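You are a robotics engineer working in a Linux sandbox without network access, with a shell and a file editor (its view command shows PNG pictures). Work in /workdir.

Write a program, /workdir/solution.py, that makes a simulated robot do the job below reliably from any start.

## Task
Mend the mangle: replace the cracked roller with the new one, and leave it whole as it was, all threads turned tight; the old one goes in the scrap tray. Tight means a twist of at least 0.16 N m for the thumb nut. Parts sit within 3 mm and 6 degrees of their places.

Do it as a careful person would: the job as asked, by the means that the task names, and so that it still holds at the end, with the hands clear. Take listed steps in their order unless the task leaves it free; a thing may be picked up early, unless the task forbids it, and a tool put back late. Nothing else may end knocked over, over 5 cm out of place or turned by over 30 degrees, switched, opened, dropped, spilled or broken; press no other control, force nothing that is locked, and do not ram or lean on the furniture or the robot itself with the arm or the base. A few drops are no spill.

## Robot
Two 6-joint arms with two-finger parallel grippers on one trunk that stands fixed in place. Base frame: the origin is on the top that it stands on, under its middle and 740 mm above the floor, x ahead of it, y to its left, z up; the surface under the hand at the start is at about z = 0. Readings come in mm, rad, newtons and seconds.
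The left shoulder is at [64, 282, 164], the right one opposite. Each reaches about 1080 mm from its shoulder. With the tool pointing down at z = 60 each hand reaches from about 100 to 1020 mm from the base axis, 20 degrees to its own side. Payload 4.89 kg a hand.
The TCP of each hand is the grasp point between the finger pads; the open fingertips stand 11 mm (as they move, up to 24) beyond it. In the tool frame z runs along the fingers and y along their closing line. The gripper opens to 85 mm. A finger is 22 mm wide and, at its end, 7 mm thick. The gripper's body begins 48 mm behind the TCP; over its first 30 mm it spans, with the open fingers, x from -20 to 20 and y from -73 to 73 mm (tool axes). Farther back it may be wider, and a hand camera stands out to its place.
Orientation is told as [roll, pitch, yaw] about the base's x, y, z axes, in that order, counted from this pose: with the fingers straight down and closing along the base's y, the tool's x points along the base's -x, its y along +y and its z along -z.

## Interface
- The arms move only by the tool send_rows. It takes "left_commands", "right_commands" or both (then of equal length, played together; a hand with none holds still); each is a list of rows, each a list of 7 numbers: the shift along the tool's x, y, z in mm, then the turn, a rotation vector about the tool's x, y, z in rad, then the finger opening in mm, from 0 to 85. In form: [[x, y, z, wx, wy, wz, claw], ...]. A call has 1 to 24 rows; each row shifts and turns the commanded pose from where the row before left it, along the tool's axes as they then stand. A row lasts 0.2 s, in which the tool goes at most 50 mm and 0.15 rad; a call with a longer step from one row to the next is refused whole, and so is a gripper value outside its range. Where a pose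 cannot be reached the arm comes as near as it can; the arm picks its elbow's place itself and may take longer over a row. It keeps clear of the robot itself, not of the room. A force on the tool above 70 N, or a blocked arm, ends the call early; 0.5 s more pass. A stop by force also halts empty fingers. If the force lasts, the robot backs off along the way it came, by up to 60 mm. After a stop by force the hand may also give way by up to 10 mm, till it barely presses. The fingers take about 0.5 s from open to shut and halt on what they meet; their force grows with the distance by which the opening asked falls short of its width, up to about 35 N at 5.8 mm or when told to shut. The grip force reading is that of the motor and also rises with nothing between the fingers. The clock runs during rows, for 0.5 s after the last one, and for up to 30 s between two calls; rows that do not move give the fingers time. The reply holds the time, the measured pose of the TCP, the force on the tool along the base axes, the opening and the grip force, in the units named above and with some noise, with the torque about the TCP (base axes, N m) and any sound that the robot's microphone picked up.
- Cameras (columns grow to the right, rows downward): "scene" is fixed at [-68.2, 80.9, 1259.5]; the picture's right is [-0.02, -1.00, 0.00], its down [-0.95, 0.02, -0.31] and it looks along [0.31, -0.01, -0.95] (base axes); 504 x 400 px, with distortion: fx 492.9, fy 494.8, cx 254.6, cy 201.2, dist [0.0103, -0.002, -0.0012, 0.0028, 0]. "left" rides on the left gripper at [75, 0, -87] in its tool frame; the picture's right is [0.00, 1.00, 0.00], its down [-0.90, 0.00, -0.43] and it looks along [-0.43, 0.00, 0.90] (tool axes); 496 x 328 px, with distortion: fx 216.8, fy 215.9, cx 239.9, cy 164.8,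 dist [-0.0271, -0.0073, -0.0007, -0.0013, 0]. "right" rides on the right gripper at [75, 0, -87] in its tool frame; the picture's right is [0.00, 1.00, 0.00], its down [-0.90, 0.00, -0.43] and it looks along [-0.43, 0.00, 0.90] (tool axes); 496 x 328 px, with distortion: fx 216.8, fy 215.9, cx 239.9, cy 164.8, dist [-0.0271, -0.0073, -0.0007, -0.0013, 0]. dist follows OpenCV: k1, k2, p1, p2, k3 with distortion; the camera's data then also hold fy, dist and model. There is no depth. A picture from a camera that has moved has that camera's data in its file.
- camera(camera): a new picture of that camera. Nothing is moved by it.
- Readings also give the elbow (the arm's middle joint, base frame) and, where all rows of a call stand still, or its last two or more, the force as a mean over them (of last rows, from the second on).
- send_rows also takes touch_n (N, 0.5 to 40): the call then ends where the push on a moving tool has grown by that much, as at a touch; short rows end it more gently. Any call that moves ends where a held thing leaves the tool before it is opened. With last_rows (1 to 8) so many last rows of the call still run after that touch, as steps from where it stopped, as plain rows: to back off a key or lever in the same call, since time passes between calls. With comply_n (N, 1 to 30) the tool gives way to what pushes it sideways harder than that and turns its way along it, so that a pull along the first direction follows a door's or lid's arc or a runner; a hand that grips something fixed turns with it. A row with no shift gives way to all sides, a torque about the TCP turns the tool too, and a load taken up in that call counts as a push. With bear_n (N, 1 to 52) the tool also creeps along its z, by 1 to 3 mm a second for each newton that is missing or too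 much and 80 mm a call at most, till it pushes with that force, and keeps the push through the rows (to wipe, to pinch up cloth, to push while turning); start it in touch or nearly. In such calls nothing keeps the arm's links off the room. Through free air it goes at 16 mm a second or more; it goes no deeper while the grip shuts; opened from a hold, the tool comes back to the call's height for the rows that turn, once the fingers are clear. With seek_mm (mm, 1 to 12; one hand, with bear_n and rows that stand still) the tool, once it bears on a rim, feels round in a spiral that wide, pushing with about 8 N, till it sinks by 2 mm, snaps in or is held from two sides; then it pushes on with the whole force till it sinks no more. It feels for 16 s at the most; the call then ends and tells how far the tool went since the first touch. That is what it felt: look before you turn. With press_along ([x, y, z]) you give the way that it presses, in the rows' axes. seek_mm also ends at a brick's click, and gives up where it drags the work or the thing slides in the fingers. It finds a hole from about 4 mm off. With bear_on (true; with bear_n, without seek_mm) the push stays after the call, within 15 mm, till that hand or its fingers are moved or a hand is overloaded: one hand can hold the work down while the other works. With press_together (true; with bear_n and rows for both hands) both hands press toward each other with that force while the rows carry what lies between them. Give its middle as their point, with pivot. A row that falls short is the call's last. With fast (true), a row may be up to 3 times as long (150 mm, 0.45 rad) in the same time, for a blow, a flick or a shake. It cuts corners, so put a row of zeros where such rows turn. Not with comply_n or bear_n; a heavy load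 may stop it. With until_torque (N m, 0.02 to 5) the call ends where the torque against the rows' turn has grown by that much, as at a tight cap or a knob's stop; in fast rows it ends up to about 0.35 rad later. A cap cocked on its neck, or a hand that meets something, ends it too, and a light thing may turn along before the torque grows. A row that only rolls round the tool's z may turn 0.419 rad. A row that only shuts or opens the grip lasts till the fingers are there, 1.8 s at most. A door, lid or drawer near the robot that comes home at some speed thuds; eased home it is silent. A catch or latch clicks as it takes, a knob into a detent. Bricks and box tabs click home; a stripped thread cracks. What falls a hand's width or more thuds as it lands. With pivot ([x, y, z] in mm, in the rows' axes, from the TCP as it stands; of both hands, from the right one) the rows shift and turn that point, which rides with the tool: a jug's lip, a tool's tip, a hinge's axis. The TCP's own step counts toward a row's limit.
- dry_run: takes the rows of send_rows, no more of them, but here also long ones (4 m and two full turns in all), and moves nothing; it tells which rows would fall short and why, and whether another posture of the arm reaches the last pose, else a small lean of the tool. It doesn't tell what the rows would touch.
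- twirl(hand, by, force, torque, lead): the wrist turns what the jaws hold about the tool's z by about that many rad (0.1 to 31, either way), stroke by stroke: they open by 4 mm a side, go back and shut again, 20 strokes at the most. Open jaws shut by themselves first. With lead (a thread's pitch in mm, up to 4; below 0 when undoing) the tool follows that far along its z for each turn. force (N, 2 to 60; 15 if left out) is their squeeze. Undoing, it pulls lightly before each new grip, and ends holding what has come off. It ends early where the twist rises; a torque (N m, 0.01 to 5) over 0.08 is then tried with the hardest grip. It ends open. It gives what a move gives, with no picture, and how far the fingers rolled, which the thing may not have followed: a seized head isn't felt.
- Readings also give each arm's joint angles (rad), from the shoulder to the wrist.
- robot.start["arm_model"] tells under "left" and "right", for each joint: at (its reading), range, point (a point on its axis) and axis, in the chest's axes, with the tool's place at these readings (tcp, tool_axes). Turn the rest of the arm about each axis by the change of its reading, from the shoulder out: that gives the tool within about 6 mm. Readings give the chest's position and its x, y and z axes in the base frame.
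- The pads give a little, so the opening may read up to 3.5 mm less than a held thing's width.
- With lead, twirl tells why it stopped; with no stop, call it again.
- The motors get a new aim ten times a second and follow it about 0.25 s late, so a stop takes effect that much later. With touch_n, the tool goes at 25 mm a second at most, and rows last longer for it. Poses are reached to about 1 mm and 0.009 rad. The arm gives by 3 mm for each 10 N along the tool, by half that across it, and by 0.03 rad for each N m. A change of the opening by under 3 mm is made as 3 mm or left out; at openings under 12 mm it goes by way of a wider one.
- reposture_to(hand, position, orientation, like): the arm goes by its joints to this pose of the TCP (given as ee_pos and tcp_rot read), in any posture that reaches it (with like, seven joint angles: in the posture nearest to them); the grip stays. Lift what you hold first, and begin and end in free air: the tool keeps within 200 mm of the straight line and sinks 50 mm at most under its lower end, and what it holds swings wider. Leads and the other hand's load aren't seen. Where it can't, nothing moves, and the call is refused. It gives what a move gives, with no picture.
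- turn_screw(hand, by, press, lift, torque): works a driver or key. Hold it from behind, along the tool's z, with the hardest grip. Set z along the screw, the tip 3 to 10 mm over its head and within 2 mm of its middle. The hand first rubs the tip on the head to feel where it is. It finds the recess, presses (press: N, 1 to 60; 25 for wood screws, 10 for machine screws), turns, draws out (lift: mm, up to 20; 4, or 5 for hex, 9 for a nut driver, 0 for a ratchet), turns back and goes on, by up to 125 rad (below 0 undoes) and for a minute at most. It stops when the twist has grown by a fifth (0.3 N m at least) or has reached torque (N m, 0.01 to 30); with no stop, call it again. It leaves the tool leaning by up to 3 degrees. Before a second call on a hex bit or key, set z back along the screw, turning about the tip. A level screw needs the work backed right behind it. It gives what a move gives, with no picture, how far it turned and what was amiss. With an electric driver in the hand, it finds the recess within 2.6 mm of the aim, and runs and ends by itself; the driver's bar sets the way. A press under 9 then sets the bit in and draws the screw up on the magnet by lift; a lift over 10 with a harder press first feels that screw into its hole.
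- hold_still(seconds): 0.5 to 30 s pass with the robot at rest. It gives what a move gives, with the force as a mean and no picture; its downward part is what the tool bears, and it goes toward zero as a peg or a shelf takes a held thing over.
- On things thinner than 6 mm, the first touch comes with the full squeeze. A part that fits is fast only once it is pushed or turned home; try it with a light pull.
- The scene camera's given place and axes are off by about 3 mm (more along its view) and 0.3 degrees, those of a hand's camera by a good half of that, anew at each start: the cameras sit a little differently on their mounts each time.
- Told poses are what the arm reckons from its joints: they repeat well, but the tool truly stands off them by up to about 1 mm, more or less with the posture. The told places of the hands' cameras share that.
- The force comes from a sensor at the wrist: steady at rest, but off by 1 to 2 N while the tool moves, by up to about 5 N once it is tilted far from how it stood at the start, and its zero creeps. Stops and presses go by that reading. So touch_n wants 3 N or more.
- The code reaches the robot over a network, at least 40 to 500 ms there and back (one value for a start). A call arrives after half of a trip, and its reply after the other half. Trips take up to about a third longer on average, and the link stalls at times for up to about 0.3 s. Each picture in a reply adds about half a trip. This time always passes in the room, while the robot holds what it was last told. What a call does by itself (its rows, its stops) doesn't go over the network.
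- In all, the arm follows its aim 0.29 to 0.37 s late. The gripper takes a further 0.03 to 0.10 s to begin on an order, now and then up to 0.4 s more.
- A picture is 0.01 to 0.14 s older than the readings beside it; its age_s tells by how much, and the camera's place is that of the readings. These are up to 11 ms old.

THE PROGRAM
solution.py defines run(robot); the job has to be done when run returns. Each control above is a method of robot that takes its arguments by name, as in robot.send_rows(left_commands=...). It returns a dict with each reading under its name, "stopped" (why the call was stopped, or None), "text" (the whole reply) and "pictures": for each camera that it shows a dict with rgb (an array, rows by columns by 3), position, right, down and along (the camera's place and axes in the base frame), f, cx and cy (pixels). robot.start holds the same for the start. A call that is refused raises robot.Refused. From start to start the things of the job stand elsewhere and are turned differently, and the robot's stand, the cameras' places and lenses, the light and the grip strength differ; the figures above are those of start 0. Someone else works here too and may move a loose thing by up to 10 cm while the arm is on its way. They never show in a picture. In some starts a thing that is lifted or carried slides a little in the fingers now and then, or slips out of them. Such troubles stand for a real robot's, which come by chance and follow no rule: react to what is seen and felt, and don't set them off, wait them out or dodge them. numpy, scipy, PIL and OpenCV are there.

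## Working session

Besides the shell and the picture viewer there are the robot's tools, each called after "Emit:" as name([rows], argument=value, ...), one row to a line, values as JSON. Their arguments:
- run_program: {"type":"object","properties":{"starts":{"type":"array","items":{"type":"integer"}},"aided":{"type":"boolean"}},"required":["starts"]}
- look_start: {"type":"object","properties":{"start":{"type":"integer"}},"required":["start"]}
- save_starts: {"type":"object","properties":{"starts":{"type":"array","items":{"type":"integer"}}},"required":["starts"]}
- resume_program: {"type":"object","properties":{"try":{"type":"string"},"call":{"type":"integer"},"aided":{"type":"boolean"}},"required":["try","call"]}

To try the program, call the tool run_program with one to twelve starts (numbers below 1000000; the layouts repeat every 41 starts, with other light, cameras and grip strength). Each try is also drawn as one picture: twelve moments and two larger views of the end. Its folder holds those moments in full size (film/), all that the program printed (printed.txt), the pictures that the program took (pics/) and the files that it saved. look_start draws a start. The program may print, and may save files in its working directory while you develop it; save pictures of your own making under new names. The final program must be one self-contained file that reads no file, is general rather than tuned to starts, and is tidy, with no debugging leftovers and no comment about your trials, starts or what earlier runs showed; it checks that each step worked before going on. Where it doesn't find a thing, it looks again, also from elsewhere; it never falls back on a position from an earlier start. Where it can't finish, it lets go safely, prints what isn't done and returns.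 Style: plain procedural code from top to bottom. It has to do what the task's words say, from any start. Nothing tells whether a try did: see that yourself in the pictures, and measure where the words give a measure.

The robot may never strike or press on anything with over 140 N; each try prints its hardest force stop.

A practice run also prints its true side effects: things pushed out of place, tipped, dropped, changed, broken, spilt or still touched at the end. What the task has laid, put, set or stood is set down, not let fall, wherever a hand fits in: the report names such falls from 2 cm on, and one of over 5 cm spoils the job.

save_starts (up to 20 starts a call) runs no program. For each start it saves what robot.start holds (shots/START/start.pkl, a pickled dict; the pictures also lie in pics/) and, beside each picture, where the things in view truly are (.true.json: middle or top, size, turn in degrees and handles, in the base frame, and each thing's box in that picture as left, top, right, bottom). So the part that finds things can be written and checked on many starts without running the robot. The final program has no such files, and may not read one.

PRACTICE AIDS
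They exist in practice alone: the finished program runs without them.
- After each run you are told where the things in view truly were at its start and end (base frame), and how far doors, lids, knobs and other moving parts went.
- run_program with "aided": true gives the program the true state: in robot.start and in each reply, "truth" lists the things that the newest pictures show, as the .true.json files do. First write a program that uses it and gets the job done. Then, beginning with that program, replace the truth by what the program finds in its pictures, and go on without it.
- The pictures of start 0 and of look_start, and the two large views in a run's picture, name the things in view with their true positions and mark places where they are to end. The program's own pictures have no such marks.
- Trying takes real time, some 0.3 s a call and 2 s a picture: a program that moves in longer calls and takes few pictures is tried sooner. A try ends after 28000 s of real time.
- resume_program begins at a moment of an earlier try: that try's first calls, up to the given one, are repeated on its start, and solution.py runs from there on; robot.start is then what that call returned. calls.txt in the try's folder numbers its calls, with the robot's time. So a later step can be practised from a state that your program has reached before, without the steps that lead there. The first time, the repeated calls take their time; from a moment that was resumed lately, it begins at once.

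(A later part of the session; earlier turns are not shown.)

```bash
cd /workdir/dev && wc -l core.py vis.py mod.py find.py plan.py look.py job.py dbg.py && cat job.py
```

```text
  266 core.py
  190 vis.py
   41 mod.py
  182 find.py
  300 plan.py
  304 look.py
  338 job.py
  103 dbg.py
 1724 total


# ---------------------------------------------------------------- taking and setting down

def lift(grasp):
    """Lift a gripped thing into the open, a leaning one by its lower end first. Returns whether it came free."""
    hand, thing = grasp['hand'], grasp['thing']
    (p, R), axis = world['aim'][hand], thing['pose'][1][:, 0]
    slope = np.clip(axis[2], -0.15, 0.15) * is_long(thing)
    raised, eased = p + abs(slope) * thing['size'][0] / 2 * Z, spin(slope * heading(bearing(axis) + PI / 2)) @ R
    shifts = [ORIGIN] + grasp['way'] if abs(slope) > 0.02 else grasp['way']
    if all(move(hand, raised + shift, eased, step=5, touch_n=25) for shift in shifts):
        return True
    move(hand, p, R, step=5, touch_n=8)
    return False


def take(grasp):
    """Grip a thing and lift it into the open. Returns whether it is held."""
    thing, hand, p, R = grasp['thing'], grasp['hand'], grasp['p'], grasp['R']
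    slanted = R[2, 2] > -0.99
    if not (travel(hand, p - (110 if slanted else 45) * R[:, 2], R, grasp['jaw'])
            and move_exactly(hand, p - 45 * R[:, 2], R, within=0.8)):
        return False
    if thing['at'] != 'seat':
        view = look(hand)
        pose = fit_thing([view] + thing['views'], thing, thing['pose'], 3, 3 * is_long(thing), 0.1, (5, 4, 3, 2, 2))[0]
        pose, share = fit_thing([view], thing, pose, 0.5, 0, 0.01, (2, 2))
        if share < (0.2 if pose[1][2, 2] > 0.7 else 0.14):
            return False
        turned = np.eye(3) if thing['kind'] == 'nut' else pose[1] @ thing['pose'][1].T
        p, R = pose[0] + turned @ (p - thing['pose'][0]), turned @ R
        thing['pose'] = pose
        move_exactly(hand, p - 45 * R[:, 2], R, within=0.8)
    above = p - 45 * R[:, 2]
    if not move(hand, p, step=5, touch_n=7):
        if np.linalg.norm(measured(hand)[0] - p) > 4:
            move(hand, above, step=15)
            return False
        move(hand, measured(hand)[0] + 3 * Z)
    set_jaw(hand, 0)
    if abs(reading(hand, 'opening') + 0.7 - grasp['width']) < 4.5:
        p, R = measured(hand)
        was_at, thing['at'] = thing['at'], None
        sag = (grasp['p'][2] - p[2]) * R[2] * (was_at == 'seat')
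        world['load'] = dict(grasp, offset=(grasp['offset'] + sag) * (1, 0, 1))
        if lift(grasp):
            return True
        world['load'], thing['at'] = None, was_at
    set_jaw(hand, grasp['jaw'])
    move(hand, above, step=15)
    return False


def fit_held(view, slides, shifts=(0,), tilts=(0,)):
    """The held thing's best fit, given that it may have slid down, shifted lengthwise and tilted by these amounts."""
    load = world['load']
    thing, (p, R) = load['thing'], measured(load['hand'])
    centre, axes = p + R @ load['offset'], R @ load['turn']
    slack = np.array([1.5, 0.3, 4, 0, 0.05, 0.01] if is_long(thing) else [2, 0.3, 4, 0, 0.005, 0.005])
    starts = [(centre - slide * Z + shift * turned[:, 0], turned)
              for turned in [axes @ spin(tilt * Y) for tilt in tilts] for slide in slides for shift in shifts]
    return max((fit_pose([view], thing['model'], start, slack) for start in starts), key=lambda fit: fit[1])


def check_hold(hand):
    """Measure how the thing sits between the fingers now."""
    load = world['load']
    thing, (p, R), view = load['thing'], measured(hand), look(hand)
    (q, Q), share = fit_held(view, (0, -5, 5, 10, 15, 20))
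    if share < 0.3 and is_long(thing):
        (q, Q), share = fit_held(view, (0, 10), range(-96, 97, 12), (0, -0.15, 0.15, -0.3, 0.3))
    if share > 0.3:
        load['offset'] = (q - p) @ R - thing['bias']
        if is_long(thing):
            load['turn'] = R.T @ Q


def held_centre(hand):
    p, R = measured(hand)
    return p + R @ world['load']['offset']


def fit_in(hand, centre, R):
    """Lower the held thing into its seat. Returns whether it has come down all the way."""
    load = world['load']
    for attempt, (du, dv) in enumerate([(0, 0), (0, 0), (1, 0), (-1, 0), (0, 1), (0, -1)]):
        check_hold(hand)
        if load['turn'][:, 0] @ load['level'][:, 0] < np.cos(0.15):
            break
        tool = R @ load['turn'].T
        p = centre + 1.2 * (du * R[:, 1] + dv * R[:, 0]) - tool @ load['offset']
        above = p + load['thing']['free'] * Z
        move_exactly(hand, above, tool)
        move(hand, p - 6 * Z, step=5, touch_n=8 + 2 * attempt)
        if touched():
            if held_centre(hand)[2] - centre[2] > 2.5:
                check_hold(hand)
            if held_centre(hand)[2] - centre[2] > 2.5:
                send(hand, still_rows(0), bear_n=10, seek_mm=4)
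            if abs(held_centre(hand)[2] - centre[2]) < 3:
                return True
        move(hand, world['aim'][hand][0] * (1, 1, 0) + above * Z, step=10)
    return False


def lay_down(hand, centre, R):
    """Lower the held thing until it is borne. Returns whether that was at the height expected."""
    load = world['load']
    p = centre - R @ load['turn'].T @ load['offset']
    move(hand, p - 8 * Z, step=4, touch_n=5)
    slid_far = reading(hand, 'opening') < load['width'] - 6
    if touched() and measured(hand)[0][2] - p[2] < (30 if slid_far else 20):
        return True
    world['blocked'].append(box(centre, R, load['thing']['size']))
    move(hand, p + 60 * Z, step=15)
    return False


def release(hand, at):
    load, world['load'] = world['load'], None
    p, R = measured(hand)
    thing = load['thing']
    thing.update(at=at, pose=thing['seat'] if at == 'seat' else (p + R @ load['offset'], R @ load['turn']))
    set_jaw(hand, load['jaw'])
    move(hand, p - 45 * R[:, 2], step=15)


def put(hand, goal):
    """Set the held thing down at its goal or, failing that, on the table."""
    load = world['load']
    thing = load['thing']
    for goal in (goal, 'table', 'table', 'table'):
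        place = choose_place(hand, load, goal, places_for(thing, goal))
        if place:
            centre, R = place[1]
            tool = R @ load['turn'].T
            hover = thing['free'] + 12 if goal == 'seat' else 40
            if not travel(hand, centre - tool @ load['offset'] + hover * Z, tool):
                world['blocked'].append(box(centre, R, thing['size']))
            elif (fit_in if goal == 'seat' else lay_down)(hand, centre, R):
                release(hand, goal)
                return
    raise Stuck(f"there is no place for {thing['name']}")


def note_drop():
    """Let what has slipped out come to rest, and note where to look for it."""
    load, world['load'] = world['load'], None
    thing, hand = load['thing'], load['hand']
    p, R = measured(hand)
    centre, seat = p + R @ load['offset'], thing['seat'][0]
    if not is_long(thing) and apart(centre, seat) < 60 and centre[2] > seat[2] - 10:
        thing.update(at='seat', pose=thing['seat'])
    else:
        thing.update(at=None, pose=(centre, R @ load['turn']))
    world['robot'].hold_still(seconds=4)
    set_jaw(hand, load['jaw'])
    move(hand, p - 30 * R[:, 2], step=15)


def lies_in_tray(roller):
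    (p, R), (centre, axes) = roller['pose'], world['tray']['pose']
    ends = (np.array([p - 110 * R[:, 0], p + 110 * R[:, 0]]) - centre) @ axes
    return (np.abs(ends) < (138, 50, 20)).all()


def bring(thing, goal):
    """Take a thing from wherever it is to its 'seat', the 'tray' or a free place on the 'table'."""
    failed = []
    for _ in range(12):
        was_at = thing['at']
        if was_at != 'seat':
            find(thing)
        if was_at is None:
            look_round(thing)
        if goal == 'tray':
            find_tray()
        in_tray = goal == 'tray' and lies_in_tray(thing)
        if thing['at'] == goal == 'table' or (in_tray and was_at == 'tray'):
            return
        grasp = plan(thing, goal, failed) or plan(thing, 'table', failed)
        if in_tray and (failed or grasp is None):
            return
        if grasp is None:
            raise Stuck(f"{thing['name']} lies where it cannot be taken")
        try:
            if take(grasp):
                failed = []
                put(grasp['hand'], grasp['goal'])
                if thing['at'] == goal != 'tray':
                    return
            else:
                failed.append(grasp)
                if len(failed) > 1:
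                    thing['at'] = None
        except Dropped:
            note_drop()
    raise Stuck(f"{thing['name']} could not be brought to the {goal}")


# ---------------------------------------------------------------- the threads

def go_to_nut(nut, height):
    """Put the open fingers round a nut on its rod."""
    hand, p = world['main'], np.r_[nut['seat'][0][:2], height + nut['grip']]
    if not (travel(hand, p + 25 * Z, tool_axes(world['yaw']), 46) and move(hand, p, step=5, touch_n=7)):
        raise Stuck(f"{nut['name']} cannot be reached")
    return hand


def regrip(hand, nut, roll, height):
    """Open, roll the wrist to this angle, and grip the nut again squarely on its rod."""
    send(hand, still_rows(40, 1) + roll_rows(roll - wrist_roll(hand), 40) + still_rows(40))
    world['aim'][hand] = measured(hand)
    upright = tool_axes(bearing(-measured(hand)[1][:, 0]))
    move_exactly(hand, np.r_[nut['seat'][0][:2], height + nut['grip']], upright, within=0.9)
    idle = force(hand)
    set_jaw(hand, 0)
    if not 24 < reading(hand, 'opening') < 33:
        raise Stuck(f"{nut['name']} is not on its rod")
    return idle


def leave_nut(hand):
    send(hand, still_rows(46) + roll_rows(np.clip(wrist_roll(hand), -2.5, 2.5) - wrist_roll(hand), 46))
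    move(hand, world['aim'][hand][0] + 25 * Z, step=15)


def unscrew(nut):
    """Turn a nut back, stroke by stroke, until it follows a light pull."""
    hand, height, stroke = go_to_nut(nut, NUT_Z), NUT_Z, 5.8
    rise = stroke / (2 * PI) * THREAD_PITCH
    for _ in range(14):
        idle = regrip(hand, nut, stroke / 2, height)
        send(hand, roll_rows(-stroke, 0, -rise) + [[0, 0, -2.5, 0, 0, 0, 0]] + still_rows(0, 3))
        free = idle[2] - force(hand)[2] < 2.5
        send(hand, [[0, 0, 2.5, 0, 0, 0, 0]])
        height = min(height + rise, LOOSE_NUT_Z)
        if free and height > LOOSE_NUT_Z - 2:
            leave_nut(hand)
            return
    raise Stuck(f"{nut['name']} does not come off its thread")


def twist_home(hand, nut):
    """Turn a seated nut on in small steps until it stands fast. Returns the greatest twist that it bore."""
    if wrist_roll(hand) > 1.4:
        regrip(hand, nut, wrist_roll(hand) - PI, NUT_Z)
    send(hand, roll_rows(-0.02, 0) + still_rows(0))
    idle, greatest = reading(hand, 'ft_torque')[2], 0.0
    for _ in range(60):
        send(hand, roll_rows(0.025, 0) + still_rows(0, 1))
        greatest = max(greatest, reading(hand, 'ft_torque')[2] - max(idle, 0))
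        if greatest > FINAL_TWIST:
            break
    return greatest


def tighten(nut):
    """Run a loose nut down its thread and turn it tight. Returns the twist reached."""
    hand, height, stroke = go_to_nut(nut, LOOSE_NUT_Z), LOOSE_NUT_Z, 1.75 * PI
    fall = stroke / (2 * PI) * THREAD_PITCH
    for count in range(16):
        regrip(hand, nut, -2.9, height)
        rows = [[0, 0, 1.0 * (count == 0), 0, 0, 0, 0]] + roll_rows(stroke, 0, fall)
        if not send(hand, rows, until_torque=0.15):
            twist = twist_home(hand, nut)
            if twist > 1.5 * TIGHT_TWIST:
                leave_nut(hand)
                if count < 3:
                    raise Stuck(f"{nut['name']} stands fast too high on its rod")
                return twist
        height = max(height - fall, NUT_Z)
    raise Stuck(f"{nut['name']} does not turn tight")


# ---------------------------------------------------------------- the job

def let_go():
    """Set down what is held, as gently as can be, and take the hands away."""
    hand = world['load'] and world['load']['hand']
    try:
        if hand:
            put(hand, 'table')
    except Stuck:
        move(hand, world['aim'][hand][0] * (1, 1, 0), step=5, touch_n=5)
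        release(hand, 'table')
    for hand in HANDS:
        if world['aim'][hand][0][2] < 300:
            move(hand, world['aim'][hand][0] + 40 * Z, jaw=max(world['jaw'][hand], 46), step=10)
            move(hand, np.r_[world['aim'][hand][0][:2], 400])


def begin(robot):
    world.update(robot=robot, reply=robot.start, main=HANDS[0], busy=None, load=None, bumps=0)
    world.update({'things': [], 'blocked': [], 'looked in vain': [], 'origin': 300 * X})
    world['aim'] = {hand: measured(hand) for hand in HANDS}
    world['jaw'] = {hand: 85 for hand in HANDS}
    world['mount'], world['tint'] = {hand: CAMERA_MOUNT for hand in HANDS}, {}
    world['shoulder'] = {hand: np.add(robot.start['chest position'], robot.start['arm_model'][hand]['point'][0])
                         for hand in HANDS}
    world['feet'] = np.array([(*world['shoulder'][hand][:2], z, 78) for hand in HANDS for z in (0, 50, 100, 160)])
    world['resting'] = {hand: arm_posture(hand, *standby_pose(hand))[2] for hand in HANDS}
    world['fixed'] = world['room'] = [box(*solid) for solid in MAST]


def run(robot):
    begin(robot)
    nuts, blocks = ['the right nut', 'the left nut'], ['the right block', 'the left block']
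    steps = [step for nut in nuts for step in ((nut, 'unscrewed'), (nut, 'table'))]
    steps += [(name, 'table') for name in ['the yoke'] + blocks] + [('the cracked roller', 'tray')]
    steps += [(name, 'seat') for name in ['the new roller'] + blocks + ['the yoke']]
    steps += [step for nut in nuts for step in ((nut, 'seat'), (nut, 'tightened'))]
    try:
        for hand in sorted(HANDS, key=lambda hand: abs(world['aim'][hand][0][1])):
            move(hand, *ready_pose(hand), 85)
        for hand in HANDS:
            move(hand, *standby_pose(hand))
        things = survey()
        while steps:
            name, goal = steps[0]
            if goal == 'unscrewed':
                unscrew(things[name])
            elif goal == 'tightened':
                print(f'{name} is tight at {tighten(things[name]):.2f} N m')
            else:
                bring(things[name], goal)
            steps.pop(0)
        for hand in HANDS:
            stand_by(hand)
        print('The mangle is mended.')
    except (Stuck, robot.Refused) as trouble:
        print(f'Stopped: {trouble}. Not done: ' + ', '.join(f'{name} ({goal})' for name, goal in steps))
        try:
            let_go()
        except (Stuck, Dropped, robot.Refused) as trouble:
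            print(f'The hands could not be cleared: {trouble}')
```

```bash
cd /workdir/dev && cat plan.py
```

```text
# ---------------------------------------------------------------- what stands where

def add_thing(kind, name, seat=None):
    """A thing is at 'seat', 'table', 'tray' or 'perch' (lying on something); or at None while held or lost."""
    thing = dict(KINDS[kind], name=name, seat=seat, pose=seat, at='seat' if seat else None)
    world['things'].append(thing)
    return thing


def is_long(thing):
    return thing['size'][0] > 100


def half_height(thing, R):
    return np.abs(R[2]) @ thing['size'] / 2


def top(solid):
    centre, R, half = solid
    return centre[2] + np.abs(R[2]) @ half


def solids(thing):
    p, R = thing['pose']
    return [box(p + R @ centre, R, size) for centre, size in thing['model']['boxes']]


def known_boxes(*left_out):
    return world['fixed'] + [solid for thing in world['things'] if thing['at'] and thing['name'] not in left_out
                             for solid in solids(thing)]


def obstacles(thing):
    """The stacked boxes that rise above what a thing rests on."""
    p, R = thing['pose']
    return stack([solid for solid in known_boxes(thing['name']) if top(solid) > p[2] - half_height(thing, R) + 3])


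def mangle_boxes(crank_sides):
    """The mangle's plate, lower roller and crank, and on either side its post with the foot, bracket and rod."""
    pieces, R = [(0, 0, 6, 110, 290, PLATE_TOP, 0)], spin(Z * world['yaw'])
    for side in crank_sides:
        pieces += [(0, side * 137, 88, 18, 56, 18, 0), (0, side * 160, 58, 20, 8, 82, 0),
                   (0, side * 190, 31, 24, 54, 24, 0)]
    for side in (-1, 1):
        pieces += [(0, side * BLOCK_V, 88, 60, 18, 154, 0), (0, side * 128, 108, 26, 42, 18, 0),
                   (0, side * ROD_V, 170, 8, 8, 120, 0)]
        pieces += [(out * 30, side * BLOCK_V, 33, 17, 18, 52, -out * 0.34) for out in (-1, 1)]
    boxes = [box(on_mangle(*piece[:3]), R @ spin(Y * piece[6]), piece[3:6]) for piece in pieces]
    return boxes + drum_boxes(on_mangle(0, 0, 88), R @ ON_SIDE, 43, 182)


def filling(thing):
    """Spheres that fill a thing, in its own axes."""
    spheres = []
    for centre, size in thing['model']['boxes']:
        radius = min(size) / 2
        grid = [np.linspace(-reach, reach, int(np.ceil(reach / 9)) + 1) for reach in np.array(size) / 2 - radius]
        spheres += [(*np.add(centre, point), radius) for point in itertools.product(*grid)]
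    return np.array(spheres)


def carried_spheres(load):
    """The held thing in the tool's axes, as it was taken and as it may slide."""
    spheres = placed(filling(load['thing']), load['offset'], load['turn'])
    return np.vstack([spheres, spheres + (0, 0, 10, 0)])


# ---------------------------------------------------------------- travelling

def least_room(hand, poses, jaw, stacked, carried=None):
    return min(clearance(hand, *pose, jaw, stacked, carried)
               for start, goal in zip(poses, poses[1:]) for pose in path(hand, start, goal, 20))


def route(hand, start, goal, jaw):
    """Poses that lead up, across and down again, no higher than needed; None if there is no clear way."""
    jaw_now = world['jaw'][hand]
    around = stack(known_boxes()), carried_spheres(world['load']) if world['load'] else None
    leaving = max(0, 5 - clearance(hand, *start, jaw_now, *around))
    arriving = max(0, 5 - clearance(hand, *goal, jaw, *around))
    best, best_merit = None, -10.0
    for height, bulge in itertools.product(np.arange(max(min(start[0][2], goal[0][2]), 140), 660, 25), (0, 130, 260)):
        raised, over = [(np.r_[q[:2], max(q[2], height)], Q) for q, Q in (start, goal)]
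        halves = path(hand, raised, over, 20)
        middle = halves[len(halves) // 2]
        across = [raised, (middle[0] + bulge * X, middle[1]), over] if bulge else [raised, over]
        merit = min(least_room(hand, across, jaw, *around) - 15, 5) - (height + bulge) / 200
        if merit > best_merit:
            upright = min(least_room(hand, [start, raised], jaw_now, *around) + leaving,
                          least_room(hand, [over, goal], jaw, *around) + arriving)
            merit -= 3 * max(0, 4 - upright)
            if merit > best_merit:
                best, best_merit = across, merit
        if best_merit > 5 - height / 200:
            break
    return best


def stand_by(hand):
    if world['busy'] == hand:
        if not (travel(hand, *ready_pose(hand), 85) and move(hand, *standby_pose(hand))):
            raise Stuck(f'the {hand} hand cannot get clear')
        world['busy'] = None


def travel(hand, p, R, jaw=None):
    """Take a hand to a pose while the other one stands by. Returns whether it arrived."""
    if world['busy'] != hand:
        stand_by(other(hand))
        world['busy'] = hand
        move(hand, *ready_pose(hand))
    jaw = world['jaw'][hand] if jaw is None else jaw
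    poses = route(hand, world['aim'][hand], (p, R), jaw)
    if poses is None:
        legs = route(hand, world['aim'][hand], ready_pose(hand), jaw), route(hand, ready_pose(hand), (p, R), jaw)
        poses = all(legs) and legs[0] + legs[1]
    for count, pose in enumerate(poses or ()):
        start = world['aim'][hand]
        if not move(hand, *pose, jaw if count else None):
            world['bumps'] += touched()
            move(hand, *start, step=20)
            if world['bumps'] > 2:
                raise Stuck('something unseen is in the way of the arms')
            return False
    return bool(poses) and move_exactly(hand, p, R, jaw, within=1.5)


# ---------------------------------------------------------------- choosing grasps and places

# What a grasp may have, either way: pitches, rolls, shifts along the thing, and skews that the jaws take out.
SLANTS = (0.35, PI / 4, 1.0, 1.2, 1.35)
STYLES = {
    'square': ((), (), (), ()),
    'nut': (SLANTS, (0.25,), (), (0.25, 0.5)),
    'block': (SLANTS, (0.25,), (14,), (0.25, 0.5)),
    'yoke': ((0.3, 0.55), (0.2,), (30, 60, 95, 125), ()),
    'yoke to seat': ((), (), (15,), ()),
    'roller': ((0.35,), (0.2, 0.4, 0.6, 0.85), (15, 35, 55), ()),
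    'roller to seat': ((), (0.2, 0.4, 0.6), (15,), ()),
}


def parking(thing):
    """Free places on the table (cost, foot, yaw), the near and roomy ones first."""
    new_roller = [(centre, R, half + 45) for rival in world['things'] if rival['kind'] == 'new roller'
                  and rival['at'] in ('table', 'perch') and rival is not thing for centre, R, half in solids(rival)]
    stacked = stack(known_boxes(thing['name']) + new_roller + world['blocked'])
    (_, right), (far, left) = world['table']
    reach = max(thing['size'][0] / 2 - 18, 0)
    footprint = np.array([(x, 0, 20, 20) for x in np.linspace(-reach, reach, int(reach / 12) + 1)])
    places = []
    for yaw in world['yaw'] + np.array([0, PI / 2]):
        R = spin(Z * yaw)
        for x, y in itertools.product(np.arange(230, far - 90, 30), np.arange(right + 200, left - 200, 30)):
            foot = np.array([x, y, 0])
            room = gap(placed(footprint, foot, R), stacked)
            if room > 45:
                cost = (apart(foot, thing['pose'][0]) + apart(foot, thing['seat'][0])) / 200 - min(room, 65) / 30
                places += [(cost, foot, yaw), (cost, foot, yaw - PI)]
    places.sort(key=lambda place: place[0])
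    return [(0, foot, yaw) for _, foot, yaw in places[:600]]


def places_for(thing, goal):
    """The ways (cost, foot, the tool's yaw) to set a thing down at its 'seat', in the 'tray' or on the 'table'."""
    if goal == 'table':
        return parking(thing)
    p, R = thing['seat'] if goal == 'seat' else world['tray']['pose']
    foot = np.r_[p[:2], p[2] - thing['size'][2] / 2 if goal == 'seat' else TRAY_FLOOR]
    turns = (0, PI, PI / 2, -PI / 2) if thing['kind'] == 'nut' else (0, PI)
    return [(0 if is_long(thing) or not turn else 2, foot, bearing(R[:, 0]) + turn) for turn in turns]


def choose_place(hand, load, goal, places):
    """The cheapest of the places that the hand can reach with this load: its cost, and the thing's pose there."""
    thing = load['thing']
    stacked, carried = stack(known_boxes(thing['name'])), carried_spheres(load)
    best = None
    for cost, foot, yaw in places:
        tool = tool_axes(yaw, *load['laid'])
        R = tool @ load['level']
        centre = foot + half_height(thing, R) * Z
        p = centre - tool @ load['offset']
        if goal == 'seat':
            room = clearance(hand, p + (thing['free'] + 12) * Z, tool, 32, stacked, carried) + 8
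            cost += 3 * (thing['kind'] in ('block', 'yoke') and R[:, 0] @ thing['seat'][1][:, 0] < 0)
        else:
            room = min([clearance(hand, p - back * tool[:, 2], tool, load['jaw'], stacked) for back in (0, 45)]
                       + [clearance(hand, p + up * Z, tool, 32, stacked, carried) for up in (60, 130, 200)])
        if goal == 'table' and room > 12:
            ready = R[2, 2] > 0.7 or is_long(thing)
            again = tool_axes(yaw) if ready else tool_axes(yaw if R[2, 2] < -0.7 else bearing(R[:, 2]), PI / 4)
            room = min(clearance(world['main'], centre - back * again[:, 2], again, load['jaw'], stacked)
                       for back in ((thing['grip'],) if ready else (30, 130)))
        if room > (12 if goal == 'table' else 3) and (best is None or cost < best[0]):
            best = cost, (centre, R)
            if cost == 0:
                break
    return best


def grasp_styles(thing, goal):
    """Ways to take a thing (cost, hand, yaw, pitch, roll, shift along it, skew, spare opening), cheapest first."""
    R, kind, seated = thing['pose'][1], thing['kind'], thing['at'] == 'seat'
    flat, plain = abs(R[2, 2]) > 0.7 or is_long(thing), seated or goal == 'seat'
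    hands = (world['main'],) if seated or (plain and kind != 'new roller') else HANDS
    disc = kind == 'nut' and flat
    count = 24 if disc else 2 if plain or is_long(thing) else 4
    yaws = bearing(R[:, 0] if flat else R[:, 2]) + np.arange(count) * 2 * PI / count
    name = 'square' if seated or (plain and not is_long(thing)) else kind.split()[-1] + ' to seat' * plain
    choices = [{0, *sizes, *np.negative(sizes)} for sizes in STYLES[name]]
    styles = []
    for hand, yaw, pitch, roll, shift, skew, spare in itertools.product(hands, yaws, *choices, (16, 10)):
        if (disc and skew) or abs(shift) > np.abs(heading(yaw) @ R) @ thing['size'] / 2 - 8:
            continue
        turn = abs(wrap(yaw + skew - bearing(R[:, 0] if seated else -world['aim'][hand][1][:, 0])))
        cost = (hand != world['main']) + turn / 3 + 5 * abs(pitch) + 8 * abs(roll) + abs(shift) / 7 + (16 - spare) / 3
        if R[2, 2] < 0.7 and not is_long(thing) and not rights_it(thing, yaw, pitch):
            cost += 15
        styles.append((cost + 16 * abs(skew), hand, yaw, pitch, roll, shift, skew, spare))
    return sorted(styles)


def rights_it(thing, yaw, pitch):
    """Whether a thing taken at this pitch, and set down at the opposite one, comes a quarter turn nearer upright."""
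    up = thing['pose'][1][:, 2]
    return abs(pitch) == PI / 4 and (spin(-2 * pitch * heading(yaw + PI / 2)) @ up)[2] > up[2] + 0.5


def make_grasp(thing, hand, yaw, pitch, roll, shift, skew, spare):
    """The tool's pose for a style of grasp, how the thing will then sit in the hand, and how it is laid down."""
    centre, R = thing['pose']
    below = half_height(thing, R)
    sloped = spin(-np.arcsin(R[2, 0]) * heading(bearing(R[:, 0]) + PI / 2)) if is_long(thing) else UPRIGHT
    R, tool = sloped.T @ R, tool_axes(yaw, pitch)
    if 'roller' in thing['kind'] or (thing['kind'] == 'nut' and abs(R[2, 2]) > 0.7):
        R = spin(Z * yaw) @ (UPRIGHT if R[2, 2] > 0 else UPSIDE_DOWN)
    width, span = (np.abs(heading(yaw + askew + PI / 2) @ R) @ thing['size'] for askew in (0, skew))
    depth = thing['grip'] if R[2, 2] > 0.7 and not pitch else min(thing['grip'], 16.5)
    turn, offset = tool.T @ R, depth * Z - shift * heading(yaw) @ tool
    tool = sloped @ spin(skew * Z) @ spin(roll * heading(yaw)) @ tool
    tipped = 0.7 * (is_long(thing) and R[2, 2] < 0.7)
    laid = -pitch if rights_it(thing, yaw, pitch) else np.clip(pitch, -1.1, 1.1), tipped
    for axes, height in ((tool, below), (tool_axes(yaw, *laid), half_height(thing, tool_axes(yaw, *laid) @ turn))):
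        tips = min(lowest(hand_spheres(-axes @ offset, axes, jaw)[:8]) for jaw in (width, span + spare))
        up = axes[2] * (1, 0, 1)
        offset -= max(0, 2.5 - height - tips) * up / (up @ up)
    return dict(thing=thing, hand=hand, p=centre - tool @ offset, R=tool, width=width, jaw=span + spare,
                offset=offset, turn=turn, level=turn, laid=laid)


def way_out(grasp, stacked):
    """Shifts that take a grasped thing into the open: straight up, or first to one side. None if neither is clear."""
    thing, hand, width = grasp['thing'], grasp['hand'], grasp['width']
    if thing['at'] == 'seat':
        return [(thing['free'] + 2) * Z]
    held = placed(filling(thing), grasp['offset'], grasp['turn'])
    core = held - (0, 0, 0, max(0, 4 - gap(placed(held, grasp['p'], grasp['R']), stacked)))
    sides = [heading(bearing(grasp['R'][:, 1]) + eighth * PI / 4) for eighth in range(8)]
    best, best_merit = None, -np.inf
    for far, side, up in [(0, X, 13), *itertools.product((40, 90, 160), sides, (45, 13, 4))]:
        cost = far / 45 + (up < 10)
        least = max(1, best_merit + cost)
        shifts = [up * Z, up * Z + far * side, 45 * Z + far * side]
        poses = [(grasp['p'] + shift, grasp['R']) for shift in shifts + [240 * Z + far * side]]
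        room = min(clearance(hand, *poses[-1], width, stacked, carried_spheres(grasp)) - 8, 8) if least < 8 else 0
        if room > least:
            room = min(room, least_room(hand, poses, width, stacked, core))
        if room > least:
            best, best_merit = shifts if far else shifts[2:], room - cost
    return best


def plan(thing, goal, failed):
    """The best grasp that takes a thing to a goal, or None. Styles that have failed are put last."""
    if goal == 'seat' and (thing['pose'][1][2, 2] < 0.98 or thing['at'] == 'seat'):
        return None
    stacked, places = obstacles(thing), places_for(thing, goal)
    backs = (45,) if thing['at'] == 'seat' else (0, 20, 45, 110)
    best, best_merit = None, -np.inf
    for cost, hand, *style in grasp_styles(thing, goal):
        if 14 - cost <= best_merit:
            break
        grasp = make_grasp(thing, hand, *style)
        p, tool = grasp['p'], grasp['R']
        cost += 4 * sum(hand == tried['hand'] and np.linalg.norm(p - tried['p']) < 6
                        and np.abs(tool - tried['R']).max() < 0.15 for tried in failed)
        room = 14
        for back in backs:
            if room > max(2, best_merit + cost):
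                room = min(room, clearance(hand, p - back * tool[:, 2], tool, grasp['jaw'], stacked))
        if room > max(2, best_merit + cost):
            grasp['way'] = way_out(grasp, stacked)
            place = grasp['way'] and choose_place(hand, grasp, goal, places)
            if place and room - cost - place[0] > best_merit:
                best, best_merit = dict(grasp, goal=goal), room - cost - place[0]
    return best
```

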